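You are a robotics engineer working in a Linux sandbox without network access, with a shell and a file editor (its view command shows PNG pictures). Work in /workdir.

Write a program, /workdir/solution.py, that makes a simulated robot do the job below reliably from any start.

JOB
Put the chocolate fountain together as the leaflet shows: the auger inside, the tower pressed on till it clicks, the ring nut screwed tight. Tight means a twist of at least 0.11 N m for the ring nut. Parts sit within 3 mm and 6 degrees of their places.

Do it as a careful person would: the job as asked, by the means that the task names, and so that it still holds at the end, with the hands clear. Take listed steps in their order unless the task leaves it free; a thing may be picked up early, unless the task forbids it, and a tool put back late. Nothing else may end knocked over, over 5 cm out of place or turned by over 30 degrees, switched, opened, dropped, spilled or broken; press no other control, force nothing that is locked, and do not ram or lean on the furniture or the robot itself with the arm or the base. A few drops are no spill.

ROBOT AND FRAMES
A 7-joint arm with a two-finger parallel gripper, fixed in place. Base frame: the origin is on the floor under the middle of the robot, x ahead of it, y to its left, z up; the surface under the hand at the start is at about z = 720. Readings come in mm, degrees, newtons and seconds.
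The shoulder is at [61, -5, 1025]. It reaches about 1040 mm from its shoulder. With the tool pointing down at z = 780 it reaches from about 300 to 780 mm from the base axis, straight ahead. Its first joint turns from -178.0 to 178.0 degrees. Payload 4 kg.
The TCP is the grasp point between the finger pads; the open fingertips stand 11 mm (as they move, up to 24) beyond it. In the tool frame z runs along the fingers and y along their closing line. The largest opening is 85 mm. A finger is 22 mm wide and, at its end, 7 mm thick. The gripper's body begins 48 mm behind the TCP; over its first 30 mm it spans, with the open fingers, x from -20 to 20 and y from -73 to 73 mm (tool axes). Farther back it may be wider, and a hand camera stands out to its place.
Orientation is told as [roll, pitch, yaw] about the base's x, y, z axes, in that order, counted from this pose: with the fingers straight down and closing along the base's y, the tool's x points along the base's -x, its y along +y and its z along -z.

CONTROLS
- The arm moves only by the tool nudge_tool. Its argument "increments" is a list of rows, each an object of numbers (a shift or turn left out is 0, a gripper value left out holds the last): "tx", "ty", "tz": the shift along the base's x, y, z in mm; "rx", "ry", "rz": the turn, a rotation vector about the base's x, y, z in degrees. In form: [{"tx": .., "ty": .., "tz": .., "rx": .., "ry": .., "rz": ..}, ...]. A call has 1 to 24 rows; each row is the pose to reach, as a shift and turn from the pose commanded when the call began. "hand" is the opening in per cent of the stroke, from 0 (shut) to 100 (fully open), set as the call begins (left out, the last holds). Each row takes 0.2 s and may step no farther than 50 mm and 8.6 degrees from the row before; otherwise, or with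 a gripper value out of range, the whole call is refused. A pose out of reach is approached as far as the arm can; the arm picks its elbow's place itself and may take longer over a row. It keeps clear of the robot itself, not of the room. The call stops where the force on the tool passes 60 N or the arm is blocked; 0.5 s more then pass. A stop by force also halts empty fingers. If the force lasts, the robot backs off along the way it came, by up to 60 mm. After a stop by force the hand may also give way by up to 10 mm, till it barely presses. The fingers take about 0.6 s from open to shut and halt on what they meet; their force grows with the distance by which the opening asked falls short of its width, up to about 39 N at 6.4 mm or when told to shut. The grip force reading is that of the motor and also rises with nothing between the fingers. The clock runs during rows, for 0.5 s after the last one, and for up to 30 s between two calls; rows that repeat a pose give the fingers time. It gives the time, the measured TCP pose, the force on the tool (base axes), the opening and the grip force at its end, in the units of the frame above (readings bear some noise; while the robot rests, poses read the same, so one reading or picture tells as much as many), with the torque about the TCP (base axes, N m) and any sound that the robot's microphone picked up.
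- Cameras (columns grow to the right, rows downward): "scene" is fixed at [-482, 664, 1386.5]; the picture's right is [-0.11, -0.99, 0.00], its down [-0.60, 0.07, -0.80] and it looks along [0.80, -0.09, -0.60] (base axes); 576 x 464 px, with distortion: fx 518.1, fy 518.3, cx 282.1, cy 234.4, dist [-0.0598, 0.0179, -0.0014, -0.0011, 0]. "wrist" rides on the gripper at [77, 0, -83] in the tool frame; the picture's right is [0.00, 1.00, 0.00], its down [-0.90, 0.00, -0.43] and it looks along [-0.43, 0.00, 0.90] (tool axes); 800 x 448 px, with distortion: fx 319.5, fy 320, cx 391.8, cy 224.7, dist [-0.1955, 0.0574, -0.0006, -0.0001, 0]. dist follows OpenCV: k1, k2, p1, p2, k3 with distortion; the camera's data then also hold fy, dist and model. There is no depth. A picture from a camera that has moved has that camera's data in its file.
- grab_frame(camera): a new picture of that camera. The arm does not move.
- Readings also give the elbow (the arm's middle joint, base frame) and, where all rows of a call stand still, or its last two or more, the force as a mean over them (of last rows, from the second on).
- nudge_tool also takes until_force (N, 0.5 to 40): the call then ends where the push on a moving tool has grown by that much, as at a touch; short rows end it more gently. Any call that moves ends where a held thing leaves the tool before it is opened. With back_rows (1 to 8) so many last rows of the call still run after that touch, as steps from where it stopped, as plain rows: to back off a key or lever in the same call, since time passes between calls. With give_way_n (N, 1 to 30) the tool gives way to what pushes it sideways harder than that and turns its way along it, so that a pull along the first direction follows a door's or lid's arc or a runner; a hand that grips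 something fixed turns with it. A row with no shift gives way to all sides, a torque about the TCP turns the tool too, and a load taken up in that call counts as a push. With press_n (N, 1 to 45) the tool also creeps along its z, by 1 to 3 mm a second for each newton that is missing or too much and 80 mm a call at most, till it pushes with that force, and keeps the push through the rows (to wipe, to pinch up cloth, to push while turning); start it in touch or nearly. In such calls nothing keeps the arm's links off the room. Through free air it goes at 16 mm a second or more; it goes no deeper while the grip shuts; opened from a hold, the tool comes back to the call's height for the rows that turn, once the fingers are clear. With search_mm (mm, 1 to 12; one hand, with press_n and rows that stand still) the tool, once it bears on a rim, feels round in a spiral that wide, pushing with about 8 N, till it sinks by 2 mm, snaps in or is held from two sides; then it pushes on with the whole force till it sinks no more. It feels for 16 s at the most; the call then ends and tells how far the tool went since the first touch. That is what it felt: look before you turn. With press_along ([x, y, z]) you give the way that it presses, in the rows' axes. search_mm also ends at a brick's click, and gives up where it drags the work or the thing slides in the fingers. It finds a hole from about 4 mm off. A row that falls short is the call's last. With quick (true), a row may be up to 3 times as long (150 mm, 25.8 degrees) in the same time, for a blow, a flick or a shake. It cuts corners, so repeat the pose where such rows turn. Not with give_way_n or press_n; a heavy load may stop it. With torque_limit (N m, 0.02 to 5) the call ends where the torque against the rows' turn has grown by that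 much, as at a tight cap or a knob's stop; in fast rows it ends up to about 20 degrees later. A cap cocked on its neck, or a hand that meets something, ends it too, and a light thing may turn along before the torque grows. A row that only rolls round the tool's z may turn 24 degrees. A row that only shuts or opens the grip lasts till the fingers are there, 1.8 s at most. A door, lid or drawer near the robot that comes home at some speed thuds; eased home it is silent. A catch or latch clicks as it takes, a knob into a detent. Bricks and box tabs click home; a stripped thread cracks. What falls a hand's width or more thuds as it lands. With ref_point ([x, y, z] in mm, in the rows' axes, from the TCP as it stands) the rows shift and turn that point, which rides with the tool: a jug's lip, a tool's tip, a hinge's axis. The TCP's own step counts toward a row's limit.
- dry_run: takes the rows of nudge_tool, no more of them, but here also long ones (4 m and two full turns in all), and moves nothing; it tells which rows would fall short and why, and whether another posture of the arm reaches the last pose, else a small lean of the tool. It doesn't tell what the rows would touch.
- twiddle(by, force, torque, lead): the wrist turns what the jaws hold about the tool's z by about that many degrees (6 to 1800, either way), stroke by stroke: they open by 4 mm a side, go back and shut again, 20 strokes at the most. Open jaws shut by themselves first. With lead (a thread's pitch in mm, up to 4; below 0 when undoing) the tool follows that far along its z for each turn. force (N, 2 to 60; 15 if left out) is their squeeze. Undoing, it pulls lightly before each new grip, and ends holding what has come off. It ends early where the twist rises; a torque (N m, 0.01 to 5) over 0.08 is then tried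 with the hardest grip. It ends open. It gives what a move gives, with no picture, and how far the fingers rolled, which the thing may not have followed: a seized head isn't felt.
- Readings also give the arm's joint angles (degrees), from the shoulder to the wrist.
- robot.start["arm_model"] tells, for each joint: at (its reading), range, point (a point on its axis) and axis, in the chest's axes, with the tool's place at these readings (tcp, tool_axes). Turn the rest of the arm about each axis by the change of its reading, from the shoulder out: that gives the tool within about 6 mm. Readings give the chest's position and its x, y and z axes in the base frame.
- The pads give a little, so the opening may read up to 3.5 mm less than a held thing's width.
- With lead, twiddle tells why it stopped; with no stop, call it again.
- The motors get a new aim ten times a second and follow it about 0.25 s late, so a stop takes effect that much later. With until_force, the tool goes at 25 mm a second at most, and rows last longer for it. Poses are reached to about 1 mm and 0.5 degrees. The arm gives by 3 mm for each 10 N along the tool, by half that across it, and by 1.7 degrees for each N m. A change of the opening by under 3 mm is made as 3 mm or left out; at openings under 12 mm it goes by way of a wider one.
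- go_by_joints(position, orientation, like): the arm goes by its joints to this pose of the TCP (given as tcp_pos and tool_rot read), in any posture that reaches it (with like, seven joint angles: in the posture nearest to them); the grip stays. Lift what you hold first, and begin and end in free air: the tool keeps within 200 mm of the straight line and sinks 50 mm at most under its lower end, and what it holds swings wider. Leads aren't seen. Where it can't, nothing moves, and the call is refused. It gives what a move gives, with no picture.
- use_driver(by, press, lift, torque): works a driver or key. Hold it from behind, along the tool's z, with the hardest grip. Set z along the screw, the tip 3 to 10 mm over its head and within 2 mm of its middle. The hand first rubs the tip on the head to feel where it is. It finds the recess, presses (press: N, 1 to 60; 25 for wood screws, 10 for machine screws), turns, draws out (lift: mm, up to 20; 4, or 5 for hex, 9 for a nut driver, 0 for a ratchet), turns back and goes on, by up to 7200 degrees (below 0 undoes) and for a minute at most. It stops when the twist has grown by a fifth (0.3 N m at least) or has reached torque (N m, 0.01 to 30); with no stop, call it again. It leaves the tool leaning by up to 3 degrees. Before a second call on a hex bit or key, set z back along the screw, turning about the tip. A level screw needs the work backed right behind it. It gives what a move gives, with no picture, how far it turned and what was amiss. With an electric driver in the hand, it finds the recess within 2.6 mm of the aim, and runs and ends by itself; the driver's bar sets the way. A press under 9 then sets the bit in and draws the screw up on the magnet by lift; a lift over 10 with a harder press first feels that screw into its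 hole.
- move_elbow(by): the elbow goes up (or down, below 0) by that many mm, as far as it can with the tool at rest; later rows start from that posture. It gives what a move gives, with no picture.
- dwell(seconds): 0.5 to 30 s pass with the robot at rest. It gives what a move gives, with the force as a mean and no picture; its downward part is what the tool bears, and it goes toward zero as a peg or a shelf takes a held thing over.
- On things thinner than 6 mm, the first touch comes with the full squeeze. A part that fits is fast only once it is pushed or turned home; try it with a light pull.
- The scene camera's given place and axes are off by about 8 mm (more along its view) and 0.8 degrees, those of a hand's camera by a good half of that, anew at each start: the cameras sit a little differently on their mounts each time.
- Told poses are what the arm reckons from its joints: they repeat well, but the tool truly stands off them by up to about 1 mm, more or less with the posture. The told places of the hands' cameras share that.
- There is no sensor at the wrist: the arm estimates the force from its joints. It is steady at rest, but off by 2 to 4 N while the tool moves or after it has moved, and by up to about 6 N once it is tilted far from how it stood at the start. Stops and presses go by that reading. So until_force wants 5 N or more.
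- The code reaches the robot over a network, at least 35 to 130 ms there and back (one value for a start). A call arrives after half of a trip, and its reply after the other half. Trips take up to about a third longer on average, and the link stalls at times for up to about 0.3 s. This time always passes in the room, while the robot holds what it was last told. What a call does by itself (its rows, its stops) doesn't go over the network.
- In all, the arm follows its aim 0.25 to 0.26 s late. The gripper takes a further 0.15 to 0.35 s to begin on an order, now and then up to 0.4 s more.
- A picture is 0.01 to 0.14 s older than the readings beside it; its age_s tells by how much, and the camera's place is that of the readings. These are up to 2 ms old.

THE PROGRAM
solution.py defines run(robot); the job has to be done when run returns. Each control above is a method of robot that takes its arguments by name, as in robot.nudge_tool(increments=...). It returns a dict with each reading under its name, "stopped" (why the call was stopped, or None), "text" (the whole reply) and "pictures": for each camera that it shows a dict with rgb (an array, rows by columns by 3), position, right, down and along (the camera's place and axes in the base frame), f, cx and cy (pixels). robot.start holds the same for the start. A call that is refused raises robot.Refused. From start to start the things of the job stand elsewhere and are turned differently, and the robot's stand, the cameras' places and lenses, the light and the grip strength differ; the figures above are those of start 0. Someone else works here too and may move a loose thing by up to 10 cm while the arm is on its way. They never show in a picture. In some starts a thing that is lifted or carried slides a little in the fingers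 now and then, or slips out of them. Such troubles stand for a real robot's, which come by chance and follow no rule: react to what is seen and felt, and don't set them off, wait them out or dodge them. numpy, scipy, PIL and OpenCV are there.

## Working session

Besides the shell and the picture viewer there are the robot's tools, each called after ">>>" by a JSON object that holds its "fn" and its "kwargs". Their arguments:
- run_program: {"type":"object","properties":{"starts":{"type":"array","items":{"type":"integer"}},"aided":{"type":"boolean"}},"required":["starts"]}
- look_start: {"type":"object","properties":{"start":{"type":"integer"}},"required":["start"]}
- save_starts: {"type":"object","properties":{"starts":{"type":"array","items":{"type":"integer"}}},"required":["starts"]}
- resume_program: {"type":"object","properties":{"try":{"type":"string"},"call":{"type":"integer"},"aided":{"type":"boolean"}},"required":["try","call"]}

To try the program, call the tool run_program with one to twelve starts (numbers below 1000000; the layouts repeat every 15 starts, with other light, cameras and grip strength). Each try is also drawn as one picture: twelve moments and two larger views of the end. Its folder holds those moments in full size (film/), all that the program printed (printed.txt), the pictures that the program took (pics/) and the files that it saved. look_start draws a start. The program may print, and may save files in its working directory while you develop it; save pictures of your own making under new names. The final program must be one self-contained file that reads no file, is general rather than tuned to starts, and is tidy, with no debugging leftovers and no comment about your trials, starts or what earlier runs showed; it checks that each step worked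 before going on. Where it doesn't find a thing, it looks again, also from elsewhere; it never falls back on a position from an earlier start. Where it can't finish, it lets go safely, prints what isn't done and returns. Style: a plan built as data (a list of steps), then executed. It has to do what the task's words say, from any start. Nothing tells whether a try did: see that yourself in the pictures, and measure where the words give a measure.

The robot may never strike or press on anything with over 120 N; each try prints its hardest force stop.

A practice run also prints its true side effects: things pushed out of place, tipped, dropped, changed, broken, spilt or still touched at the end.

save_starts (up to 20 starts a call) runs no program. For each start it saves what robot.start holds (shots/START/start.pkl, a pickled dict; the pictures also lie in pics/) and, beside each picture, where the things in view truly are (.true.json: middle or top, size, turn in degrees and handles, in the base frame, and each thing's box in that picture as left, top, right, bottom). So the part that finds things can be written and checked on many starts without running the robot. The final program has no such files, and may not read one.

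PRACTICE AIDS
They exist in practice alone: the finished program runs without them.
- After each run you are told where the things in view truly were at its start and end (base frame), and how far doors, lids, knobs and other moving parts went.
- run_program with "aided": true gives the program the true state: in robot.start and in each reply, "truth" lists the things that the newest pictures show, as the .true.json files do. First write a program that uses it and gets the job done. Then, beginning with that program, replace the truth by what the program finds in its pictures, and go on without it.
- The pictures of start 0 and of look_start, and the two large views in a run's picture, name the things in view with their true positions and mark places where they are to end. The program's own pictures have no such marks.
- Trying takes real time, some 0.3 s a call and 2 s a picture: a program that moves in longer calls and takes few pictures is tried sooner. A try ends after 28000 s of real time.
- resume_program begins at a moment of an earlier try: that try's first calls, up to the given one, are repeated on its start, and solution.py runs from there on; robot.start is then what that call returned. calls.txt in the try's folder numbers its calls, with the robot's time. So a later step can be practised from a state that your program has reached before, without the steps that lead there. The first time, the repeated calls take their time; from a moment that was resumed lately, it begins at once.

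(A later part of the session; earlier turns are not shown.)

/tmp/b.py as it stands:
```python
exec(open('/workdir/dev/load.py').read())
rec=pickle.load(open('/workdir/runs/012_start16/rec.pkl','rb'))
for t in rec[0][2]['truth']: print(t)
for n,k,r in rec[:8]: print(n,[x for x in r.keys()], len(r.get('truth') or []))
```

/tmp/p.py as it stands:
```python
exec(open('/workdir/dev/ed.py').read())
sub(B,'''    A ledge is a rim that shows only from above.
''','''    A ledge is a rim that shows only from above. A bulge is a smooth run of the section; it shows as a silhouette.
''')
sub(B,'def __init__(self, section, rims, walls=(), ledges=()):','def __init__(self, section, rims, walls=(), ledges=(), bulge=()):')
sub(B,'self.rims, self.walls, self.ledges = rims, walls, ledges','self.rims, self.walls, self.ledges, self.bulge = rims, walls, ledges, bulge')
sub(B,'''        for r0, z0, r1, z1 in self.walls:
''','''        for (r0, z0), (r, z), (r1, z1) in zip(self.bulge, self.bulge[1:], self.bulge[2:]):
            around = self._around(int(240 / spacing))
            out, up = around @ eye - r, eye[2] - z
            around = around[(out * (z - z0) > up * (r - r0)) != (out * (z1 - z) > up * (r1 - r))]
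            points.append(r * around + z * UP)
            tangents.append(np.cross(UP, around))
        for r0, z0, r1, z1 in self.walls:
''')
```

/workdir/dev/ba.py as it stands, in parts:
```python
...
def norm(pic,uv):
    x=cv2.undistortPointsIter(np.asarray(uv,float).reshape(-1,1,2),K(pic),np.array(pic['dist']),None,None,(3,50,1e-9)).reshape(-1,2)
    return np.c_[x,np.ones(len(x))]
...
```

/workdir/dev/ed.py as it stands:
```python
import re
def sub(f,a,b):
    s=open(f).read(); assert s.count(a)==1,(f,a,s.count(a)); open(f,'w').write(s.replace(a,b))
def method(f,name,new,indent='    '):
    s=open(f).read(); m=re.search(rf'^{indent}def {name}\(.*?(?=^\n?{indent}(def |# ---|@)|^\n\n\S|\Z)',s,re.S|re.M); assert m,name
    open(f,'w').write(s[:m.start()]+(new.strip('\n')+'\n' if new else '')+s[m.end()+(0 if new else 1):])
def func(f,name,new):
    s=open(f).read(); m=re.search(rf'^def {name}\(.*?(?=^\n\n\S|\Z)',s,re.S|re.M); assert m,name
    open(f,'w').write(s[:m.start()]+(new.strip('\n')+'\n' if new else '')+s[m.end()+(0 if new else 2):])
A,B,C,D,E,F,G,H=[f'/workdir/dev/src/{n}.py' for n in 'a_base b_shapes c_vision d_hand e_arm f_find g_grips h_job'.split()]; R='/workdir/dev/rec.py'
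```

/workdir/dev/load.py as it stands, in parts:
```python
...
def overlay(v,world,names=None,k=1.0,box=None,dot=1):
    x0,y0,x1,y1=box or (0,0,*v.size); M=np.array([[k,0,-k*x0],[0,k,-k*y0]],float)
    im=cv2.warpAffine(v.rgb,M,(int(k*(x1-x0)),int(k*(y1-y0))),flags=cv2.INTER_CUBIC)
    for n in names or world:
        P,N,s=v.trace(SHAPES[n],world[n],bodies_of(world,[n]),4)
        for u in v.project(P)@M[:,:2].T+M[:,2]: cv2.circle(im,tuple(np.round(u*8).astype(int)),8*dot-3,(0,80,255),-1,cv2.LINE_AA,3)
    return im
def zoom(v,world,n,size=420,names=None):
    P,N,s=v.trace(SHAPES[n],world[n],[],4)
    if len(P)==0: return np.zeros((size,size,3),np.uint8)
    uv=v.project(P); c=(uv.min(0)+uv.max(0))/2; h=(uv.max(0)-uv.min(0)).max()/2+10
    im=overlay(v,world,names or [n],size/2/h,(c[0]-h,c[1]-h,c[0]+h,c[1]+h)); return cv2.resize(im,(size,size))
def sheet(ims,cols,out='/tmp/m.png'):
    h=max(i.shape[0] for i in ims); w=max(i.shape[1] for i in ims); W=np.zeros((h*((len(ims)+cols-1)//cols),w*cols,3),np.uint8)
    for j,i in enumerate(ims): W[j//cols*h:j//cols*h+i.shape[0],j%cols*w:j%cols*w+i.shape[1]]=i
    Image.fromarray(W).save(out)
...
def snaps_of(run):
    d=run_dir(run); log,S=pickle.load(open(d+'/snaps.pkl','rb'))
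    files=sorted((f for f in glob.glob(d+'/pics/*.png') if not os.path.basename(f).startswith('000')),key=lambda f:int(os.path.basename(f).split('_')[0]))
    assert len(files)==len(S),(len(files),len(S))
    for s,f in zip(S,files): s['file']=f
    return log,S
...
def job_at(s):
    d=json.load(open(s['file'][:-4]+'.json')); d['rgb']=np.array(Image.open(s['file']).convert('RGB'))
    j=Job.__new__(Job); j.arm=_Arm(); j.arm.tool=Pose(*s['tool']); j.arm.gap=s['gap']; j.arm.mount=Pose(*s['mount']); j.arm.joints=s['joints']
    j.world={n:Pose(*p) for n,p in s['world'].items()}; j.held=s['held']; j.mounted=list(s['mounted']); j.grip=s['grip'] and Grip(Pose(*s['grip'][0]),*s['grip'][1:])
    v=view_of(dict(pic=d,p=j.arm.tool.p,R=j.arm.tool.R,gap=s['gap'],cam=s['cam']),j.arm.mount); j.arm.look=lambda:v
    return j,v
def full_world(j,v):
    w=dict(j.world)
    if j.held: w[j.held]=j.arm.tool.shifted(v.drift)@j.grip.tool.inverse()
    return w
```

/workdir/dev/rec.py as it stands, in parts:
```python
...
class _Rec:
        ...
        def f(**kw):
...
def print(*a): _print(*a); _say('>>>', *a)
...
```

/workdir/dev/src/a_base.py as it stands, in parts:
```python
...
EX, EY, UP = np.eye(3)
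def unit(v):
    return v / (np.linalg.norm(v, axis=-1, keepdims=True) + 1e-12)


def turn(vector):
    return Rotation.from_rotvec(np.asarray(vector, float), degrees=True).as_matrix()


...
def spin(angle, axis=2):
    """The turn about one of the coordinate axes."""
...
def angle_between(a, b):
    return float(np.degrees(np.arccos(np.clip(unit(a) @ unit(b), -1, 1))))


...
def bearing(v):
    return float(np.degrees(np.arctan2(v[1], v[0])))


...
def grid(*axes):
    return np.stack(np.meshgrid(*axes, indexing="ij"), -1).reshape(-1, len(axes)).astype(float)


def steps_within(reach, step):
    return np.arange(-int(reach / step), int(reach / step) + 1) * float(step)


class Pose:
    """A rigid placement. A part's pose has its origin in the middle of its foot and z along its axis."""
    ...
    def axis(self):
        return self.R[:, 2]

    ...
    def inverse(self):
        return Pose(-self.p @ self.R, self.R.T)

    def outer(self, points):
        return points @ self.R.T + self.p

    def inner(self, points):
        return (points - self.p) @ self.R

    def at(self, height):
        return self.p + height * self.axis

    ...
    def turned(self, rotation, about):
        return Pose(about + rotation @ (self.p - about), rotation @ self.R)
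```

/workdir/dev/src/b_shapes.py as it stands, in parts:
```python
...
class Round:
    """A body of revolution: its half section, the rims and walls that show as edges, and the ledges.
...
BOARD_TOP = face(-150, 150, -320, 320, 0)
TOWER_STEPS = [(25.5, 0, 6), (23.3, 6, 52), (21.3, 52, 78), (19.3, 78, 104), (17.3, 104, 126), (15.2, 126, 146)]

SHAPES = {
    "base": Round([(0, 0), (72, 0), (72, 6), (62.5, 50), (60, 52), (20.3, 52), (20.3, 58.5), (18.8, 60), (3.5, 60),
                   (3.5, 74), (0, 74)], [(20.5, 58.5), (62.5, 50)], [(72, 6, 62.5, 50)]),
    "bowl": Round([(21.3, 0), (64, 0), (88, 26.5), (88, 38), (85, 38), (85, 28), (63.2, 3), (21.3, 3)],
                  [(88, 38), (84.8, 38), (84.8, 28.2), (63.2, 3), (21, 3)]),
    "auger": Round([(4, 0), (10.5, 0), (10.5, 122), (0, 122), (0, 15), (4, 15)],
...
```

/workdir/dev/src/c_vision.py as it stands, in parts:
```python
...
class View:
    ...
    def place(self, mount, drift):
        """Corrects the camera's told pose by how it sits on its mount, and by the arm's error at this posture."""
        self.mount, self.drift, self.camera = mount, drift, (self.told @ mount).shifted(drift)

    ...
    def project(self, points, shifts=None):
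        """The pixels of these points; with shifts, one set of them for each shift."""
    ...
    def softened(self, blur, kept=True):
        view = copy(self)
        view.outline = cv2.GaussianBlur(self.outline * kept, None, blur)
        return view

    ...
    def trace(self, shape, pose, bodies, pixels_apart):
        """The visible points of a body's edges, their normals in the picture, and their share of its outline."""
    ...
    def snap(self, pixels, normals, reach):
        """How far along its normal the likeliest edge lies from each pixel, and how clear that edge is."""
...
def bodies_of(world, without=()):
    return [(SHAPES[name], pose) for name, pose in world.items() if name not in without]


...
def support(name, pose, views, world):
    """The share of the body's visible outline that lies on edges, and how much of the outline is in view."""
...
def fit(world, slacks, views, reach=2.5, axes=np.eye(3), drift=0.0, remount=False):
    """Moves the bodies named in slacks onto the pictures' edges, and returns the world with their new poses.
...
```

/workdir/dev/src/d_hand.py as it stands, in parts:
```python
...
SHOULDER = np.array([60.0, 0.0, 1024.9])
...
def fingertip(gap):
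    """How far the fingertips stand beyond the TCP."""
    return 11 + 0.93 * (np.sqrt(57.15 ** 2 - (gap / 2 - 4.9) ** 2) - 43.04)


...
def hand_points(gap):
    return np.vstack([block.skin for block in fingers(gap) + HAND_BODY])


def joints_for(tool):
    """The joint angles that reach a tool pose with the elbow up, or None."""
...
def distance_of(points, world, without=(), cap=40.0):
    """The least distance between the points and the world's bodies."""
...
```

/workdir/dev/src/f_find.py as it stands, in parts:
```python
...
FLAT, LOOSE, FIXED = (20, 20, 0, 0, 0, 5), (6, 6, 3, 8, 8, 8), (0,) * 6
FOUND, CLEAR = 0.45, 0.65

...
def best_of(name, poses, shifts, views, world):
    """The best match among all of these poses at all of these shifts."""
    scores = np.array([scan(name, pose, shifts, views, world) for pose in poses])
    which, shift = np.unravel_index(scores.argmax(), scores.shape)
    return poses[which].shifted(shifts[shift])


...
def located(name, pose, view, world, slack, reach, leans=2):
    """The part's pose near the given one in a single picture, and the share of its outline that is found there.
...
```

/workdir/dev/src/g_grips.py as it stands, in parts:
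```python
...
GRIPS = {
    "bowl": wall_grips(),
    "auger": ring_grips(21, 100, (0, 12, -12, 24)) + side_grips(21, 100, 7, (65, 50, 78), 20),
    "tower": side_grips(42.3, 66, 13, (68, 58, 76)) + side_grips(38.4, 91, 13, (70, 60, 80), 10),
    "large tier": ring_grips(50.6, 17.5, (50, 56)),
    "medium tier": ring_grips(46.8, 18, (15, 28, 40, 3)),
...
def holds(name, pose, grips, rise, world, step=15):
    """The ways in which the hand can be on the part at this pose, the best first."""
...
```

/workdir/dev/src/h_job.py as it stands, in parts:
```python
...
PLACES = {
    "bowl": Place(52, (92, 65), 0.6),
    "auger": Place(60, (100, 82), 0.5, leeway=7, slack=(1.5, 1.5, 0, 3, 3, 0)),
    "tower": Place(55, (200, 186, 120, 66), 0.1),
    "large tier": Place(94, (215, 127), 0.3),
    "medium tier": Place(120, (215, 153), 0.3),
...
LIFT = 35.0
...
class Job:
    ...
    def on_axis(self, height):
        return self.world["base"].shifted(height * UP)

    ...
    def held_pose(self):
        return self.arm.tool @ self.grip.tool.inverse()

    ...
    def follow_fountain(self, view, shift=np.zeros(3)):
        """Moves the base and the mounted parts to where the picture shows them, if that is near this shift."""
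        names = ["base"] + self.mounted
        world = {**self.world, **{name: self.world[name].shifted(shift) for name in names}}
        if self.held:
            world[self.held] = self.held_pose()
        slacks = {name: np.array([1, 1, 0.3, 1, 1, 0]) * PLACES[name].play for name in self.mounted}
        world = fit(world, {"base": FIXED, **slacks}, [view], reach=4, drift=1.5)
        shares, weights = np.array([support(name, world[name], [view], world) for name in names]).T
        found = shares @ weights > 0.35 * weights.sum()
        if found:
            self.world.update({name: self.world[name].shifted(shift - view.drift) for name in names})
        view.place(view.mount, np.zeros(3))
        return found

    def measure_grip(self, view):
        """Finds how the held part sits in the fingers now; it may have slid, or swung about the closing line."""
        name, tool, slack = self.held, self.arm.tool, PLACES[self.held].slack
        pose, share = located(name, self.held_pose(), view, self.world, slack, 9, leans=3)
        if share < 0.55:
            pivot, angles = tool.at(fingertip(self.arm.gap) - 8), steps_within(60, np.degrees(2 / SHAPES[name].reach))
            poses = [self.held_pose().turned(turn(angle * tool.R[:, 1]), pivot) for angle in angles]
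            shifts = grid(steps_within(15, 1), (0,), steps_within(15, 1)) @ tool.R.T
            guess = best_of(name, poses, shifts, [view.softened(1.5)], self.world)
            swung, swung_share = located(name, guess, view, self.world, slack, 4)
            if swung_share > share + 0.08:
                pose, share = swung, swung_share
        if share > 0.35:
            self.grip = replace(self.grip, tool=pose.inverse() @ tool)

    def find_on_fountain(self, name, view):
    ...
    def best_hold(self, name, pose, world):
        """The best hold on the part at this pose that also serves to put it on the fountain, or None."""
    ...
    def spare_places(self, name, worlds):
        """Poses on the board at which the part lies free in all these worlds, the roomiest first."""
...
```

```bash
cd /workdir; export OMP_NUM_THREADS=1 OPENBLAS_NUM_THREADS=1; python3 /tmp/p.py; cat > /tmp/a.py <<'E'
exec(open('/workdir/dev/load.py').read())
Z=[0,3,8,16,26,36,44,49,52]; Rr=[66,68,68.7,68.5,67.8,66.3,64.4,62.7,60]
def make(Rr):
    b=[(0,0)]+list(zip(Rr,Z))+[(20.3,52)]
    return Round(b+[(20.3,58.5),(18.8,60),(3.5,60),(3.5,74),(0,74)],[(20.5,58.5)],bulge=b)
V=[]
for run in ('020_start15','020_start17','020_start18','020_start19','015_start16'):
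    log,S=snaps_of(run)
    mount=Pose(*S[8]['mount']); b=Pose(*S[8]['world']['base'])
    for k in range(1,15):
        j,v=job_at(S[k]); v.place(mount,np.zeros(3)); w=full_world(j,v); w={n:p for n,p in w.items() if k>7 and n!='base'}; w['base']=b
        if v.trace(SHAPES['base'],b,bodies_of(w,['base']),5)[2]>0.15 and 'bowl' not in j.mounted: V.append((v,w))
print(len(V))
for it in range(4):
    SHAPES['base']=make(Rr); D={z:[] for z in Z+[58.5]}
    for v,w in V:
        b=w['base']; v.place(v.mount,np.zeros(3)); fit(w,{'base':FIXED},[v],drift=0.5)
        P,N,s=v.trace(SHAPES['base'],b,bodies_of(w,['base']),2); px=v.project(P); off,cl=v.snap(px,N,1.5)
        L=b.inner(P); rad=unit((P-b.p)*[1,1,0]); sl=((v.project(P+0.1*rad)-px)*N).sum(1)/0.1
        for l,o,c,q in zip(L,off,cl,sl):
            if c>0.5 and abs(q)>0.3: D[round(l[2],1)].append(o/q)
    print([f'{z}:{len(D[z])} {np.median(D[z] or [0]):+.2f}±{np.std(D[z] or [0]):.2f}' for z in D])
    Rr=[r+(0.8*np.median(D[z]) if len(D[z])>30 else 0) for r,z in zip(Rr,Z)]; print(np.round(Rr,1), 'drift rms',np.sqrt(np.mean([v.drift**2 for v,w in V],0)))
SHAPES['base']=make(Rr)
ims=[zoom(v,w,'base',380) for v,w in V[:12]]; sheet(ims,4,'/tmp/m2.png')
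E
python3 /tmp/a.py
```

```text
63
['0:22 -1.71±1.18', '3:1045 +0.42±0.57', '8:446 -0.44±1.43', '16:200 +0.06±1.05', '26:1 -0.79±0.00', '36:871 -0.75±0.47', '44:487 -0.26±0.46', '49:1165 +0.10±0.45', '52:371 +0.56±0.62', '58.5:2999 +0.08±0.63']
[66.  68.3 68.4 68.5 67.8 65.7 64.2 62.8 60.4] drift rms [0.18 0.17 0.15]
['0:16 -1.95±1.09', '3:1365 +0.19±0.84', '8:98 -0.76±1.34', '16:486 -0.26±1.21', '26:1311 -1.26±0.99', '36:214 -0.04±0.27', '44:817 -0.15±0.35', '49:1256 +0.03±0.43', '52:446 +0.19±0.45', '58.5:3034 +0.09±0.63']
[66.  68.5 67.7 68.3 66.8 65.7 64.1 62.8 60.6] drift rms [0.14 0.15 0.13]
['0:15 -1.96±1.03', '3:1554 +0.13±0.91', '8:6 +0.60±1.82', '16:753 -0.45±1.31', '26:0 +0.00±0.00', '36:833 -0.60±0.45', '44:582 -0.10±0.35', '49:1371 +0.00±0.43', '52:467 +0.07±0.44', '58.5:3049 +0.08±0.63']
[66.  68.6 67.7 68.  66.8 65.2 64.  62.8 60.7] drift rms [0.12 0.14 0.12]
['0:14 -1.96±1.06', '3:1811 +0.09±0.97', '8:114 -0.67±1.07', '16:1022 -0.81±1.14', '26:409 -0.54±0.50', '36:92 -0.05±0.29', '44:870 -0.06±0.24', '49:1508 -0.00±0.44', '52:477 +0.03±0.44', '58.5:3056 +0.08±0.62']
[66.  68.7 67.2 67.3 66.4 65.2 63.9 62.8 60.7] drift rms [0.13 0.14 0.12]
```

```bash
cd /workdir; export OMP_NUM_THREADS=1 OPENBLAS_NUM_THREADS=1; python3 - <<'E'
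s=open('/tmp/a.py').read()
s=s.replace("Z=[0,3,8,16,26,36,44,49,52]; Rr=[66,68,68.7,68.5,67.8,66.3,64.4,62.7,60]","Z=[0,4,44,49,52]; Rr=[66,68.7,64.1,62.8,60.7]").replace("bulge=b)","[(Rr[1],Z[1],Rr[2],Z[2])],bulge=b)")
s=s.replace("D={z:[] for z in Z+[58.5]}","D={z:[] for z in Z+[58.5,10,20,30,40]}").replace("D[round(l[2],1)]","D[round(l[2],1) if round(l[2],1) in D else min(40,max(10,round(l[2]/10)*10))]").replace("for v,w in V[:12]","for v,w in V[0:12]")
open('/tmp/a.py','w').write(s)
E
python3 /tmp/a.py
```

```text
63
['0:21 -1.73±1.17', '4:2313 +0.07±1.04', '44:1394 -0.19±0.31', '49:1317 -0.00±0.43', '52:486 +0.09±0.44', '58.5:3029 +0.08±0.65', '10:537 -0.41±1.10', '20:428 -0.47±0.93', '30:426 -0.40±0.75', '40:391 -0.49±0.47']
[66.  68.8 63.9 62.8 60.8] drift rms [0.13 0.16 0.13]
['0:20 -1.68±1.18', '4:1428 +0.19±0.82', '44:1047 -0.04±0.25', '49:1596 -0.00±0.43', '52:493 +0.04±0.44', '58.5:3035 +0.07±0.64', '10:108 -0.00±1.21', '20:230 -0.36±0.97', '30:394 -0.24±0.68', '40:388 -0.33±0.43']
[66.  68.9 63.9 62.8 60.8] drift rms [0.12 0.15 0.11]
['0:18 -1.83±1.09', '4:2408 -0.00±1.05', '44:911 -0.01±0.25', '49:1664 -0.01±0.43', '52:501 -0.02±0.44', '58.5:3051 +0.08±0.64', '10:538 -0.31±1.08', '20:425 -0.24±0.81', '30:422 -0.21±0.68', '40:387 -0.26±0.40']
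[66.  68.9 63.9 62.8 60.8] drift rms [0.12 0.14 0.12]
['0:18 -1.80±1.08', '4:2412 -0.00±1.05', '44:893 -0.01±0.25', '49:1673 -0.01±0.42', '52:498 -0.01±0.44', '58.5:3051 +0.08±0.64', '10:535 -0.27±1.07', '20:425 -0.24±0.81', '30:422 -0.19±0.67', '40:379 -0.26±0.40']
[66.  68.9 63.9 62.8 60.8] drift rms [0.12 0.14 0.12]
```

View /tmp/m2.png

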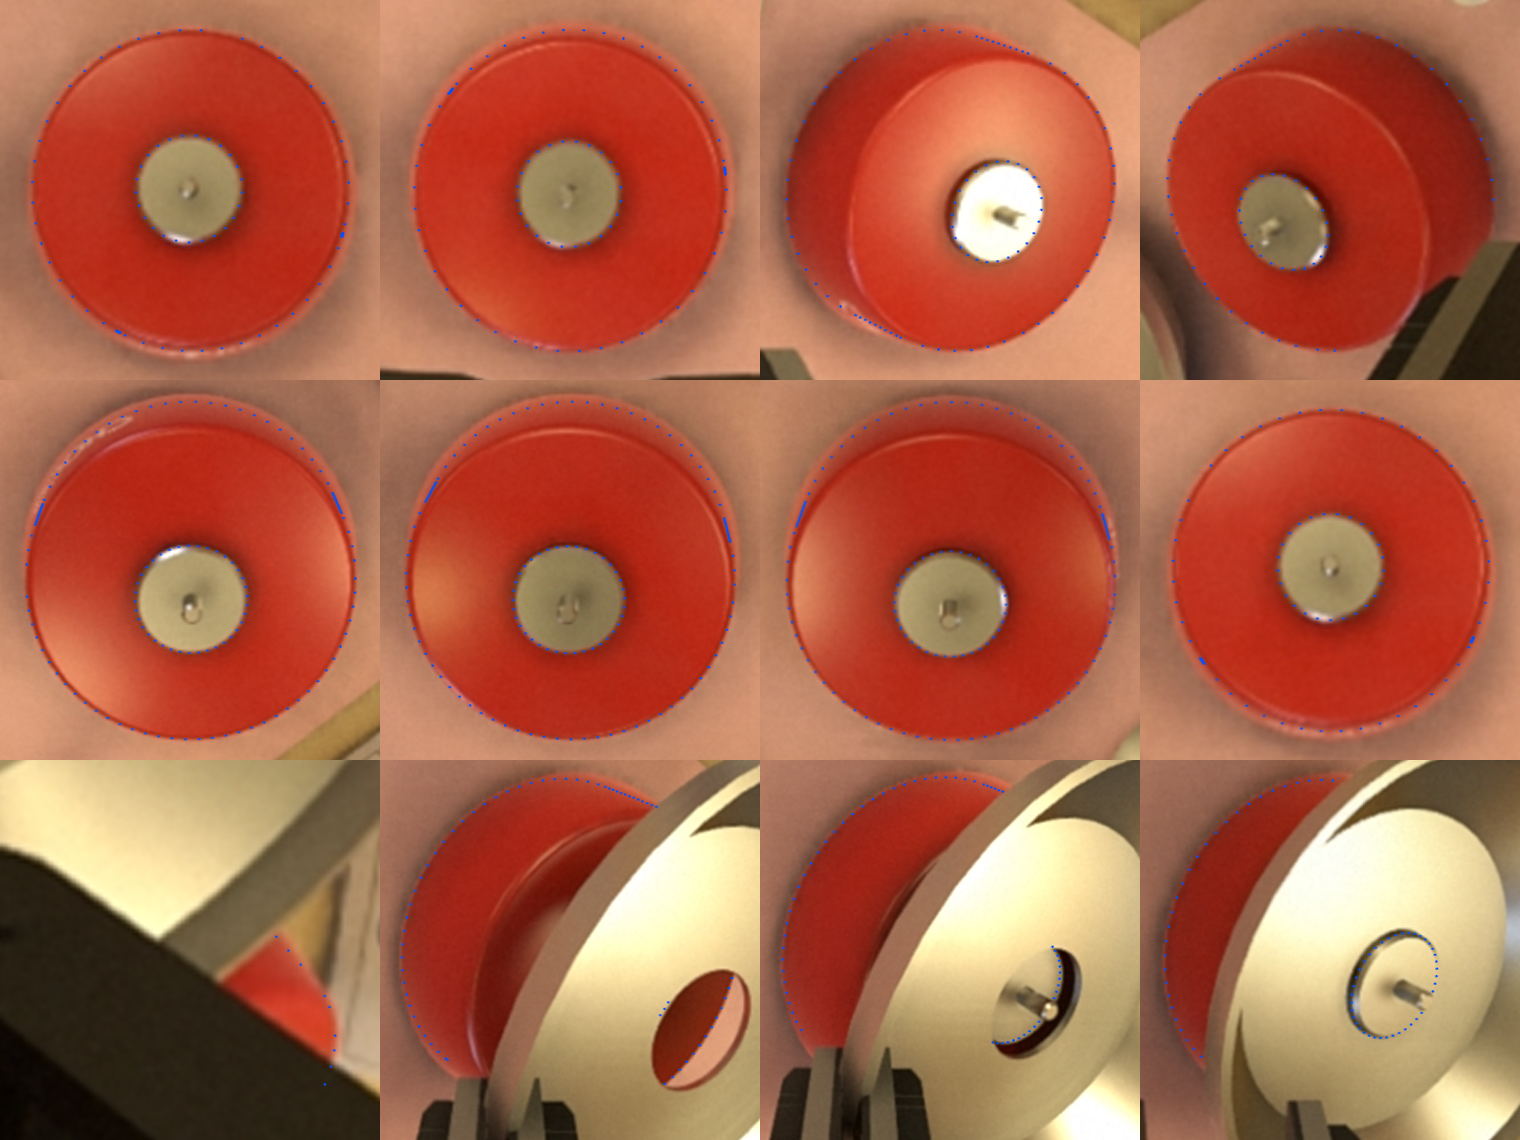

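```bash
cd /workdir; export OMP_NUM_THREADS=1 OPENBLAS_NUM_THREADS=1; python3 - <<'E'
s=open('/tmp/a.py').read()
s=s.replace("Z=[0,4,44,49,52]; Rr=[66,68.7,64.1,62.8,60.7]","Z=[0,3,9,44,49,52]; Rr=[64,68,71.8,63.9,62.8,60.8]").replace("[(Rr[1],Z[1],Rr[2],Z[2])]","[(Rr[2],Z[2],Rr[3],Z[3])]").replace("sheet(ims,4,","sheet(ims[2:10],4,")
open('/tmp/a.py','w').write(s)
E
python3 /tmp/a.py
```

```text
63
['0:4 -0.73±0.52', '3:21 -0.10±0.83', '9:3227 -0.17±0.96', '44:68 +0.11±0.21', '49:1700 +0.02±0.42', '52:501 -0.24±0.59', '58.5:3072 +0.08±0.49', '10:177 -0.71±0.72', '20:263 -0.39±0.53', '30:330 -0.23±0.47', '40:312 -0.08±0.29']
[64.  68.  71.7 64.  62.8 60.6] drift rms [0.29 0.26 0.21]
['0:4 -0.76±0.53', '3:30 +0.08±0.79', '9:3240 -0.12±0.97', '44:174 +0.03±0.22', '49:1571 +0.01±0.44', '52:465 -0.12±0.46', '58.5:3071 +0.09±0.51', '10:290 -0.60±0.72', '20:422 -0.37±0.56', '30:405 -0.21±0.46', '40:378 -0.15±0.28']
[64.  68.  71.6 64.  62.8 60.5] drift rms [0.28 0.23 0.19]
['0:4 -0.74±0.53', '3:33 +0.18±0.76', '9:3215 -0.08±0.99', '44:238 +0.00±0.25', '49:1563 +0.01±0.44', '52:449 -0.06±0.46', '58.5:3068 +0.08±0.51', '10:291 -0.61±0.73', '20:421 -0.39±0.56', '30:407 -0.22±0.47', '40:379 -0.16±0.28']
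[64.  68.1 71.5 64.  62.8 60.5] drift rms [0.26 0.22 0.18]
['0:4 -0.71±0.53', '3:44 -0.04±0.67', '9:3199 -0.05±1.01', '44:247 +0.00±0.24', '49:1578 +0.01±0.44', '52:439 -0.02±0.46', '58.5:3066 +0.09±0.52', '10:290 -0.61±0.74', '20:421 -0.38±0.55', '30:407 -0.22±0.47', '40:379 -0.18±0.28']
[64.  68.1 71.5 64.  62.8 60.4] drift rms [0.25 0.21 0.17]
```

```bash
cd /workdir; export OMP_NUM_THREADS=1 OPENBLAS_NUM_THREADS=1; python3 - <<'E'
s=open('/tmp/a.py').read()
s=s[:s.index('for it in range(4)')]+'''
SHAPES['base']=make([64,68,71,64,62.8,60.6]); rows=[]
for v,w in V:
    b=w['base']; v.place(v.mount,np.zeros(3))
    P,N,s=v.trace(SHAPES['base'],b,bodies_of(w,['base']),2); px=v.project(P); off,cl=v.snap(px,N,2.0)
    L=b.inner(P); rad=unit((P-b.p)*[1,1,0]); qr=((v.project(P+0.1*rad)-px)*N).sum(1)/0.1; qz=((v.project(P+0.1*UP)-px)*N).sum(1)/0.1
    for l,o,c,a,z in zip(L,off,cl,qr,qz):
        if c>0.5 and np.hypot(l[0],l[1])>50 and (abs(l[2]-9)<.01 or abs(l[2]-3)<0.01 or abs(l[2])<0.01):
            n=np.array([a,z])*np.sign(a); k=np.linalg.norm(n); n/=k
            rows.append((bearing(n), n@[np.hypot(l[0],l[1]),l[2]]+o*np.sign(a)/k))
rows=np.array(rows)
for lo in range(-72,16,6):
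    m=(rows[:,0]>=lo)&(rows[:,0]<lo+6)
    if m.sum()>10:
        t=np.radians(rows[m,0]); f=lambda r,z: np.median(rows[m,1]-r*np.cos(t)-z*np.sin(t))
        print(lo,m.sum(),'vs (71,9) %.2f  (69,4) %.2f (70,6) %.2f (72,8) %.2f'%(f(71,9),f(69,4),f(70,6),f(72,8)),np.percentile(rows[m,1]-70*np.cos(t)-6*np.sin(t),[10,25,75,90]).round(1))
'''
open('/tmp/b.py','w').write(s)
E
python3 /tmp/b.py
```

```text
63
-36 20 vs (71,9) 0.72  (69,4) -0.23 (70,6) -0.00 (72,8) -0.65 [-0.4 -0.2  0.1  0.1]
-30 214 vs (71,9) 0.15  (69,4) -0.25 (70,6) -0.28 (72,8) -1.19 [-0.6 -0.4 -0.1  0. ]
-24 431 vs (71,9) -0.05  (69,4) 0.01 (70,6) -0.21 (72,8) -1.35 [-0.5 -0.3 -0.1  0. ]
-18 254 vs (71,9) -0.15  (69,4) 0.45 (70,6) 0.03 (72,8) -1.36 [-0.3 -0.2  0.2  0.4]
-12 194 vs (71,9) 0.10  (69,4) 1.27 (70,6) 0.60 (72,8) -1.04 [0.1 0.3 0.8 1.1]
-6 353 vs (71,9) 0.47  (69,4) 2.25 (70,6) 1.33 (72,8) -0.58 [0.6 0.9 1.7 1.9]
0 751 vs (71,9) 0.95  (69,4) 3.15 (70,6) 2.08 (72,8) -0.01 [0.2 1.2 2.4 2.7]
6 1053 vs (71,9) -1.15  (69,4) 1.67 (70,6) 0.34 (72,8) -1.96 [-1.8 -0.9  1.9  3. ]
```

```bash
cd /workdir; export OMP_NUM_THREADS=1 OPENBLAS_NUM_THREADS=1; cat > /tmp/p.py <<'E'
exec(open('/workdir/dev/ed.py').read())
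sub(B,'ledges=(), bulge=()):','ledges=(), bulges=()):')
sub(B,'self.rims, self.walls, self.ledges, self.bulge = rims, walls, ledges, bulge','self.rims, self.walls, self.ledges, self.bulges = rims, walls, ledges, bulges')
sub(B,'A bulge is a smooth run of the section; it shows as a silhouette.','A bulge is a smooth corner of the section, given with its\n    two neighbours; it shows only as a silhouette.')
sub(B,'in zip(self.bulge, self.bulge[1:], self.bulge[2:]):','in self.bulges:')
sub(B,'''    "base": Round([(0, 0), (72, 0), (72, 6), (62.5, 50), (60, 52), (20.3, 52), (20.3, 58.5), (18.8, 60), (3.5, 60),
                   (3.5, 74), (0, 74)], [(20.5, 58.5), (62.5, 50)], [(72, 6, 62.5, 50)]),
''','''    "base": Round([(0, 0)] + HOUSING + [(20.3, 58.5), (18.8, 60), (3.5, 60), (3.5, 74), (0, 74)], [(20.5, 58.5)],
                  [HOUSING[2] + HOUSING[3]], bulges=[HOUSING[i - 1:i + 2] for i in (1, 3, 4, 5)]),
''')
sub(B,'TOWER_STEPS = [','HOUSING = [(64, 0), (69.9, 6), (70.6, 10), (64, 44), (62.8, 49), (60.6, 52), (20.3, 52)]\nTOWER_STEPS = [')
method(H,'measure_grip','''
    def measure_grip(self, view):
        """Finds how the held part sits in the fingers now; it may have slid, or swung about the closing line."""
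        name, tool, slack = self.held, self.arm.tool, PLACES[self.held].slack
        pose, share = located(name, self.held_pose(), view, self.world, slack, 9, leans=3)
        if share < GLIMPSED:
            pivot, angles = tool.at(fingertip(self.arm.gap) - 8), steps_within(24, np.degrees(2 / SHAPES[name].reach))
            poses = [self.held_pose().turned(turn(angle * tool.R[:, 1]), pivot) for angle in angles]
            shifts = grid(steps_within(15, 1), (0,), steps_within(15, 1)) @ tool.R.T
            guess = best_of(name, poses, shifts, [view.softened(1.5)], self.world)
            pose, share = located(name, guess, view, self.world, slack, 4)
            if share < FOUND:
                return
        self.grip = replace(self.grip, tool=pose.inverse() @ tool)
''')
sub(F,'FOUND, CLEAR = 0.45, 0.65','GLIMPSED, FOUND, CLEAR = 0.35, 0.45, 0.65')
sub(H,'found = shares @ weights > 0.35 * weights.sum()','found = shares @ weights > GLIMPSED * weights.sum()')
E
python3 /tmp/p.py; cat > /tmp/a.py <<'E'
exec(open('/workdir/dev/load.py').read())
for run,ks in (('020_start17',range(8,16)),('020_start19',range(8,17)),('020_start15',range(8,15))):
    log,S=snaps_of(run); b=Pose(*S[8]['world']['base'])
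    for k in ks:
        j,v=job_at(S[k]); t=S[k]['truth']; j.world['base']=b
        if 'bowl' in j.mounted: j.world['bowl']=j.on_axis(52)
        j.follow_fountain(v); w=full_world(j,v); b=j.world['base']
        print(run,k,j.held,'base',b.p,'true',t.get('base',{}).get('centre'),np.round(support('base',w['base'],[v],w),2))
E
python3 /tmp/a.py; cat dev/t_find.py | head -30
```

```text
020_start17 8 None base [576.07 118.68 726.37] true [575.0, 120.0, 763.0] [0.96 1.  ]
020_start17 9 None base [575.92 118.59 726.25] true [575.0, 120.0, 763.0] [0.83 1.  ]
020_start17 10 bowl base [576.02 118.43 726.3 ] true [575.0, 120.0, 763.0] [0.83 0.81]
020_start17 11 bowl base [575.82 118.97 726.2 ] true [575.0, 120.0, 763.0] [0.83 0.35]
020_start17 12 bowl base [576.16 119.42 727.58] true [575.0, 120.0, 763.0] [0.83 0.33]
020_start17 13 bowl base [576.25 119.59 727.87] true [575.0, 120.0, 763.0] [0.83 0.32]
020_start17 14 None base [576.22 119.62 727.84] true [575.0, 120.0, 763.0] [0.71 0.49]
020_start17 15 None base [576.17 118.42 726.48] true [575.0, 120.0, 763.0] [0.74 0.44]
020_start19 8 None base [675.41 170.85 726.33] true [675.0, 170.0, 763.0] [0.96 1.  ]
020_start19 9 None base [675.66 170.98 726.31] true [675.0, 170.0, 763.0] [0.86 0.69]
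020_start19 10 bowl base [675.71 170.97 726.19] true [675.0, 170.0, 763.0] [0.83 0.58]
020_start19 11 bowl base [675.63 170.71 725.92] true [675.0, 170.0, 763.0] [0.86 0.31]
020_start19 12 bowl base [675.49 171.23 727.53] true [675.0, 170.0, 763.0] [0.83 0.29]
020_start19 13 bowl base [675.69 171.16 727.78] true [675.0, 170.0, 763.0] [0.8 0.3]
020_start19 14 bowl base [675.38 171.5  728.01] true [675.0, 170.0, 763.0] [0.85 0.3 ]
020_start19 15 None base [675.21 171.32 727.35] true [675.0, 170.0, 763.0] [0.78 0.48]
020_start19 16 None base [674.31 171.42 727.13] true [675.0, 170.0, 763.0] [0.78 0.43]
020_start15 8 None base [323.03 633.35 726.33] true [322.0, 633.0, 763.0] [0.96 1.  ]
020_start15 9 None base [323.24 633.37 726.75] true [322.0, 633.0, 763.0] [0.92 0.14]
020_start15 10 bowl base [323.1  633.15 726.51] true [322.0, 633.0, 763.0] [0.65 0.12]
020_start15 11 bowl base [323.1  633.35 726.24] true [322.0, 633.0, 763.0] [0.8  0.34]
020_start15 12 bowl base [322.52 633.95 728.21] true [322.0, 633.0, 763.0] [0.82 0.32]
020_start15 13 None base [322.69 633.88 727.49] true [322.0, 633.0, 763.0] [0.74 0.49]
020_start15 14 None base [323.04 633.69 726.57] true [322.0, 633.0, 763.0] [0.71 0.45]
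exec(open('/workdir/dev/load.py').read())
DEBUG='-v' in sys.argv
for run in [a for a in sys.argv[1:] if a[0]!='-']:
    rec=rec_of(run); S=shots_of(rec)[:7]; T=S[-1]['truth']; t0=time.time()
    board=find_board(View(rec[0][2]['pictures']['scene'])); V=[view_of(s) for s in S]
    w=find_fixtures(board,V)
    if w is None: print(run,'no base'); continue
    m=[v for v in V if np.abs(v.mount.p).sum()>0][0].mount
    for v in V:
        if v.mount is not m and np.abs(v.mount.p).sum()==0: v.place(m,np.zeros(3))
    w['leaflet']=find_leaflet(V,w); t1=time.time()
    for n in ('bowl','large tier','medium tier','small tier','crown','ring nut','auger','tower'):
        p=find_part(n,V,w)
        if p: w[n]=p
    t2=time.time()
    w=fit(w,{n:(FLAT if n in('base','board') else LOOSE) for n in w if n not in('pin','peg','leaflet')},V,reach=1.5,drift=0.3,remount=True); m2=V[0].mount
    print(run,'t',round(t1-t0),round(t2-t1),'tiles',len(cluttered_tiles(V,w)),'mount',m.p,turn_of(m.R),m2.p,turn_of(m2.R),'drift',np.abs([v.drift for v in V]).max().round(2))
    o=[]
    for n in ('base','leaflet','bowl','large tier','medium tier','small tier','crown','ring nut','auger','tower'):
        if n not in w: o.append(f'{n} MISSING'); continue
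        c=w[n].outer(np.array([96.5,0,133]) if n=='leaflet' else SHAPES[n].middle); e=c-T[n]['centre']
        o.append(f"{n[:3]} {support(n,w[n],V,w)[0]:.2f} {e[0]:.1f},{e[1]:.1f},{e[2]:.1f} "+(f"{wrapped(bearing(w[n].R[:,0])-90-T[n]['yaw']):.0f}" if n=='leaflet' else f"{w[n].tilt-T[n]['tilt']:.0f}"))
    print('   ',' | '.join(o),flush=True)
    pickle.dump(({k:(v.p,v.R) for k,v in w.items()},(m2.p,m2.R),[v.drift for v in V]),open(f'/tmp/w_{run}.pkl','wb'))
    if '-i' in sys.argv: sheet([overlay(v,w) for v in V[:4]],2)
```

```bash
cd /workdir; export OMP_NUM_THREADS=1 OPENBLAS_NUM_THREADS=1; cat > /tmp/b.py <<'E'
exec(open('/workdir/dev/load.py').read())
data=[]
for run,ks in (('020_start17',range(9,15)),('020_start19',range(9,16)),('020_start15',range(10,14)),('020_start18',range(10,14))):
    log,S=snaps_of(run); data.append([(job_at(S[k]),Pose(*S[8]['world']['base'])) for k in ks])
for rc in (18.8,19.4,20.0):
    H_=HOUSING+[(20.4,58.5),(rc,60),(3.5,60)]
    SHAPES['base']=Round([(0,0)]+H_+[(3.5,74),(0,74)],[(20.5,58.5)],[HOUSING[2]+HOUSING[3]],bulges=[H_[i-1:i+2] for i in (1,3,4,5,8)])
    print(rc)
    for d in data:
        o=[]
        for (j,v),b in d:
            j.world['base']=b; j.follow_fountain(v); o.append(str((j.world['base'].p-b.p).round(1)))
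        print('  ',' '.join(o))
E
python3 /tmp/b.py
```

```text
18.8
   [-0.3 -0.2  0.5] [-0.2 -0.3  0.5] [-0.4  0.1  0.2] [-0.   0.6  1.6] [0.1 0.7 1.9] [-0.2  0.5  1.3]
   [0.1 0.1 0.4] [0.2 0.  0.1] [-0.   0.1 -0.1] [-0.1  0.7  1.7] [0.1 0.5 1.7] [-0.2  0.9  1.9] [-0.5  0.5  0.9]
   [0. 0. 0.] [0.  0.2 0.2] [-0.6  0.9  2.5] [-0.1  0.5  0.9]
   [0. 0. 0.] [ 0.1 -0.1 -0.4] [-0.8  0.4  2. ] [-0.4 -0.1  0.7]
19.4
   [-0.4 -0.3  0.3] [-0.2 -0.3  0.4] [-0.4  0.1  0.2] [-0.2  0.4  1. ] [-0.1  0.5  1.3] [-0.2  0.6  1.4]
   [0.1 0.1 0.2] [0.1 0.  0.1] [-0.   0.1 -0.1] [-0.2  0.5  1. ] [-0.   0.3  1. ] [-0.2  0.6  1.3] [-0.5  0.6  1.1]
   [0. 0. 0.] [0.  0.2 0.2] [-0.4  0.7  1.9] [-0.1  0.5  0.9]
   [0. 0. 0.] [ 0.1 -0.1 -0.4] [-0.6  0.2  1.5] [-0.4 -0.1  0.7]
20.0
   [-0.3 -0.2  0.2] [-0.2 -0.3  0.2] [-0.4  0.1  0.2] [-0.4  0.2  0.2] [-0.3  0.3  0.5] [-0.2  0.5  1.2]
   [ 0.2 -0.  -0. ] [ 0.3 -0.1 -0.1] [-0.   0.1 -0.1] [-0.3  0.2  0.3] [-0.1 -0.   0.3] [-0.3  0.3  0.5] [-0.4  0.5  0.9]
   [0. 0. 0.] [0.  0.2 0.3] [-0.2  0.5  1. ] [-0.2  0.6  1.1]
   [0. 0. 0.] [ 0.1 -0.1 -0.4] [-0.4  0.1  0.7] [-0.5 -0.   1. ]
```

```bash
cd /workdir; export OMP_NUM_THREADS=1 OPENBLAS_NUM_THREADS=1; python3 - <<'E'
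s=open('/tmp/b.py').read()
s=s.replace("for rc in (18.8,19.4,20.0):","for rc in ((20.3,60),(20.5,59.5),(20.0,60)):").replace("HOUSING+[(20.4,58.5),(rc,60),(3.5,60)]","HOUSING+[rc,(19.5,60),(3.5,60)]").replace("[(20.5,58.5)]","[rc]").replace("(1,3,4,5,8)","(1,3,4,5)")
s=s.replace("str((j.world['base'].p-b.p).round(1))","str((j.world['base'].p-b.p).round(1))+'%.2f'%support('base',j.world['base'],[v],full_world(j,v))[0]")
open('/tmp/b.py','w').write(s)
E
python3 /tmp/b.py
```

```text
(20.3, 60)
   [-0.3 -0.1  0.1]0.74 [-0.1 -0.   0.2]0.70 [-0.4  0.1  0.2]0.83 [-0.5  0.1 -0.1]0.81 [-0.3  0.1  0.2]0.82 [-0.8  0.  -0.9]0.66
   [ 0.3  0.1 -0.1]0.74 [ 0.3  0.1 -0.2]0.69 [-0.   0.1 -0.1]0.84 [-0.3  0.1 -0.1]0.84 [-0.1 -0.1 -0.1]0.80 [-0.4  0.2  0.2]0.85 [-0.5 -0.4 -1.6]0.69
   [0.1 0.1 0.3]0.66 [0.  0.2 0.2]0.84 [-0.1  0.4  0.6]0.82 [ 0.5 -0.1 -1.5]0.67
   [0. 0. 0.]0.00 [ 0.1 -0.1 -0.4]0.81 [-0.2 -0.   0.4]0.81 [ 0.5 -0.5 -1.7]0.65
(20.5, 59.5)
   [-0.3 -0.1  0.2]0.79 [-0.1 -0.1  0.2]0.76 [-0.4  0.1  0.2]0.83 [-0.3  0.2  0.4]0.83 [-0.2  0.2  0.6]0.82 [-0.5  0.2  0. ]0.71
   [ 0.2 -0.   0.2]0.79 [ 0.3  0.  -0. ]0.75 [-0.   0.1 -0.1]0.83 [-0.3  0.2  0.3]0.84 [-0.1  0.   0.3]0.80 [-0.4  0.4  0.6]0.85 [-0.6  0.  -0.5]0.75
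   [0.1 0.1 0.3]0.66 [0.  0.2 0.2]0.82 [-0.2  0.5  1. ]0.83 [ 0.3  0.2 -0.5]0.70
   [0. 0. 0.]0.00 [ 0.1 -0.1 -0.4]0.81 [-0.4  0.1  0.8]0.80 [ 0.1 -0.4 -0.7]0.70
(20.0, 60)
   [-0.3 -0.2  0.2]0.74 [-0.1 -0.1  0.2]0.70 [-0.4  0.1  0.2]0.83 [-0.4  0.2  0.2]0.86 [-0.2  0.3  0.6]0.83 [-0.7 -0.3 -1.5]0.62
   [ 0.2  0.1 -0. ]0.73 [ 0.3  0.1 -0.1]0.68 [-0.   0.1 -0.1]0.83 [-0.3  0.2  0.2]0.87 [-0.1  0.   0.3]0.82 [-0.3  0.3  0.5]0.89 [-0.  -0.4 -1.4]0.66
   [0.1 0.1 0.3]0.66 [0.  0.2 0.2]0.83 [-0.2  0.5  1. ]0.83 [ 0.5 -0.3 -1.9]0.65
   [0. 0. 0.]0.00 [ 0.1 -0.1 -0.4]0.81 [-0.4  0.   0.7]0.83 [ 0.6 -0.4 -2. ]0.63
```

```bash
cd /workdir; export OMP_NUM_THREADS=1 OPENBLAS_NUM_THREADS=1; cat > /tmp/p.py <<'E'
exec(open('/workdir/dev/ed.py').read())
sub(B,'[(20.3, 58.5), (18.8, 60), (3.5, 60), (3.5, 74), (0, 74)], [(20.5, 58.5)],','[(20.3, 59.5), (19.5, 60), (3.5, 60), (3.5, 74), (0, 74)], [(20.5, 59.5)],')
E
python3 /tmp/p.py; sed -n '/TAKE auger/,$p' runs/020_start18/log.txt | cut -c1-170 | head -30; cat > /tmp/a.py <<'E'
exec(open('/workdir/dev/load.py').read())
log,S=snaps_of('020_start18')
k=[i for i,s in enumerate(S) if 'auger' in s['mounted']][0]; j,v=job_at(S[k]); print(k,j.world['base'].p,j.world['tower'].p,j.world['tower'].axis, bearing(j.world['base'].p-SHOULDER))
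for g in GRIPS['tower']:
    print(round(angle_between(g.tool.axis,-UP)),g.opening,g.tool.p.round(),len(holds('tower',j.world['tower'],[g],35,j.world)),[len(holds('tower',j.on_axis(55),[g],r,j.world,10)) for r in (145,100,10)],
      sum(joints_for(j.on_axis(200)@Pose(R=spin(h))@g.tool) is not None for h in range(0,360,10)),sum(joints_for(j.on_axis(55)@Pose(R=spin(h))@g.tool) is not None for h in range(0,360,10)))
E
python3 /tmp/a.py
```

```text
[62 p14 127s] TAKE auger cost 4 lean 12 open 37 [58. 54.  0. 59. -0. 56.  2.]
[66 p15 134s]   close look [0.3 1.  0. ] 0.6deg ERR [-0.   1.   0.5] tilt 1/0
[72 p16 143s]   grip [-0.9  0.1 -0.2] 0.4deg sup 0.66 at [139.2 -74.5  34.5] tilt 0.2 ERR [-0.4 -0.7  0.3] tilt 0/0
[72 p16 143s]   gap 20.5
[77 p17 148s]   grip [ 0.1 -0.3  0. ] 1.3deg sup 0.67 at [ -0.9  -0.2 100.3] tilt 1.3 ERR [-0.3  0.8  0.8] tilt 1/0
[84 p17 156s]   lower [  0.6   1.  100. ] -> [ 0.2 -0.6 82.3] F [1.5 1.4 2. ]
[86 p18 157s]   grip [-0.3 -0.3 -0.1] 0.2deg sup 0.67 at [-0.3 -0.4 82.5] tilt 0.2 ERR [-1.   0.5  0.2] tilt 0/1
[87 p18 160s] nudge_tool heard None | stopped in row 15: TOUCH [284.3, 665.2, 911.7] [2.1, -1.2, 3.5] 20.5 
[87 p18 160s]   lower [-0.3 -0.4 82.5] -> [-0.  -0.2 60. ] F [ 2.1 -1.2  3.5]
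[91 p19 165s]   SEAT auger ('[0.4 0.9 0. ] 0.4deg', '0.61') ERR [-0.4  1.   0.6] tilt 0/0 ERR [-0.9  0.6  0.6] tilt 0/0
[94 p20 169s] TAKE tower cost 34 lean 19 open 68.4 [ 62.  66.   0.  50.  21.  62. -59.]
[99 p21 176s]   close look [-0.6  0.2  1. ] 0.8deg ERR [-1.  -0.6  0.1] tilt 95/94
[105 p22 185s]   grip [0.5 0.6 0.4] 0.6deg sup 0.70 at [ 149.  -120.5   62.1] tilt 94.1 ERR [-0.5 -0.5  1.5] tilt 94/94
[105 p22 185s]   gap 45.6
[105 p22 185s] >>> press the tower on over the auger: there is no room for the tower
[106 p22 188s] >>> press the tower on over the auger: there is no room for the tower
[107 p22 191s] >>> press the tower on over the auger: there is no room for the tower
[108 p22 194s] >>> press the tower on over the auger: there is no room for the tower
[109 p22 197s] >>> press the tower on over the auger: there is no room for the tower
[110 p22 200s] >>> press the tower on over the auger: there is no room for the tower
[111 p22 202s] >>> press the tower on over the auger: there is no room for the tower
[112 p22 206s] >>> Not done: press the tower on over the auger; make sure that the tower has clicked; slide the large tier down the tower; slide the medium tier down the 
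[112 p22 206s] CPU 43 s
20 [285.13 668.56 726.57] [434.05 548.75 752.84] [ 0.98  0.19 -0.07] 71.38950495075385
68 64.3 [-8.  0. 69.] 0 [14, 15, 16] 16 16
68 54.3 [-8.  0. 69.] 0 [14, 15, 16] 16 16
58 64.3 [-8.  0. 71.] 0 [14, 15, 16] 16 17
58 54.3 [-8.  0. 71.] 0 [14, 15, 16] 16 17
76 64.3 [-9.  0. 68.] 0 [15, 16, 16] 16 16
76 54.3 [-9.  0. 68.] 0 [15, 16, 16] 16 16
70 60.4 [-9.  0. 94.] 0 [14, 15, 15] 16 16
70 50.4 [-9.  0. 94.] 0 [14, 15, 15] 16 16
60 60.4 [-8.  0. 96.] 0 [14, 15, 16] 16 17
60 50.4 [-8.  0. 96.] 0 [14, 15, 16] 16 17
80 60.4 [-9.  0. 93.] 0 [16, 16, 16] 16 16
80 50.4 [-9.  0. 93.] 0 [16, 16, 16] 16 16
```

```bash
cd /workdir; export OMP_NUM_THREADS=1 OPENBLAS_NUM_THREADS=1; cat > /tmp/a.py <<'E'
exec(open('/workdir/dev/load.py').read())
log,S=snaps_of('020_start18')
j,v=job_at(S[20]); p=j.world['tower']
for g in GRIPS['tower'][::2]:
    o=[]
    for h in range(0,360,15):
        tool=p@Pose(R=spin(h))@g.tool
        if tool.axis[2]<-0.75:
            J=joints_for(tool); pts=tool.outer(hand_points(round(g.opening)))
            o.append((h,None if J is None else J.round().tolist(),{n:round(distance_of(pts,{n:j.world[n]})) for n in j.world if n not in('tower','board') and distance_of(pts,{n:j.world[n]})<4}))
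    print(round(angle_between(g.tool.axis,-UP)),o)
j,v=job_at(S[22]); j.measure_grip(v)
t=time.time(); P=j.spare_places('tower',(j.world,j.world)); print(len(P),time.time()-t)
for pose in P[:30]:
    ways=holds('tower',pose,[j.grip],LIFT,j.world,10)
    print(j.world['board'].inner(pose.outer(SHAPES['tower'].middle)).round(),round(bearing(pose.axis)),ways and round(ways[0].cost),j.grip.cost,bool(j.best_hold('tower',pose,j.world)))
sheet([overlay(job_at(S[k])[1],job_at(S[20])[0].world) for k in (20,)],1,'/tmp/m2.png')
E
python3 /tmp/a.py
```

```text
68 [(0, None, {'peg': 1}), (15, None, {'peg': -3}), (30, None, {'peg': -4}), (330, None, {'leaflet': -5}), (345, None, {})]
58 [(0, None, {'peg': 0}), (15, None, {'peg': -4}), (345, None, {})]
76 [(0, None, {'peg': 0}), (15, None, {'peg': -3}), (30, [37.0, 77.0, 0.0, 34.0, -36.0, 76.0, -13.0], {'peg': -4}), (330, None, {}), (345, None, {})]
70 [(0, None, {}), (15, None, {}), (30, None, {}), (330, None, {'leaflet': -10}), (345, None, {})]
60 [(0, None, {}), (15, None, {}), (345, None, {})]
80 [(0, None, {}), (15, None, {}), (30, [37.0, 77.0, 0.0, 32.0, -35.0, 73.0, -13.0], {}), (330, None, {'leaflet': 4}), (345, None, {})]
138 0.4324307441711426
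[ 30. 240.  22.] -30 [] 16.0 False
[ 30. 240.  22.] 150 23 16.0 False
[ 60. 210.  22.] 0 [] 16.0 False
[ 60. 210.  22.] 180 [] 16.0 False
[ 30. 210.  22.] -30 [] 16.0 False
[ 60. 210.  22.] -30 [] 16.0 False
[ 60. 240.  22.] 0 [] 16.0 False
[ 60. 240.  22.] 30 24 16.0 False
[ 60. 240.  22.] 150 [] 16.0 False
[ 60. 240.  22.] 180 [] 16.0 False
[ 60. 240.  22.] -150 [] 16.0 False
[ 60. 240.  22.] -60 [] 16.0 False
[ 60. 240.  22.] -30 [] 16.0 False
[ 60. 210.  22.] -150 [] 16.0 True
[ 90. 210.  22.] -60 [] 16.0 False
[ 90. 210.  22.] -30 [] 16.0 False
[ 90. 210.  22.] 150 [] 16.0 False
[ 60. 240.  22.] 120 22 16.0 False
[ 60. 210.  22.] -60 [] 16.0 False
[ 60. 270.  22.] 30 [] 16.0 False
[ 60. 270.  22.] 60 26 16.0 False
[ 60. 270.  22.] -150 [] 16.0 False
[ 60. 270.  22.] -120 [] 16.0 True
[ 90. 240.  22.] 120 [] 16.0 False
[ 90. 240.  22.] 150 [] 16.0 False
[ 90. 240.  22.] -60 [] 16.0 False
[ 90. 240.  22.] -30 [] 16.0 False
[ 30. 210.  22.] 150 23 16.0 False
[ 60. 240.  22.] -120 [] 16.0 True
[ 60. 180.  22.] 0 27 16.0 False
```

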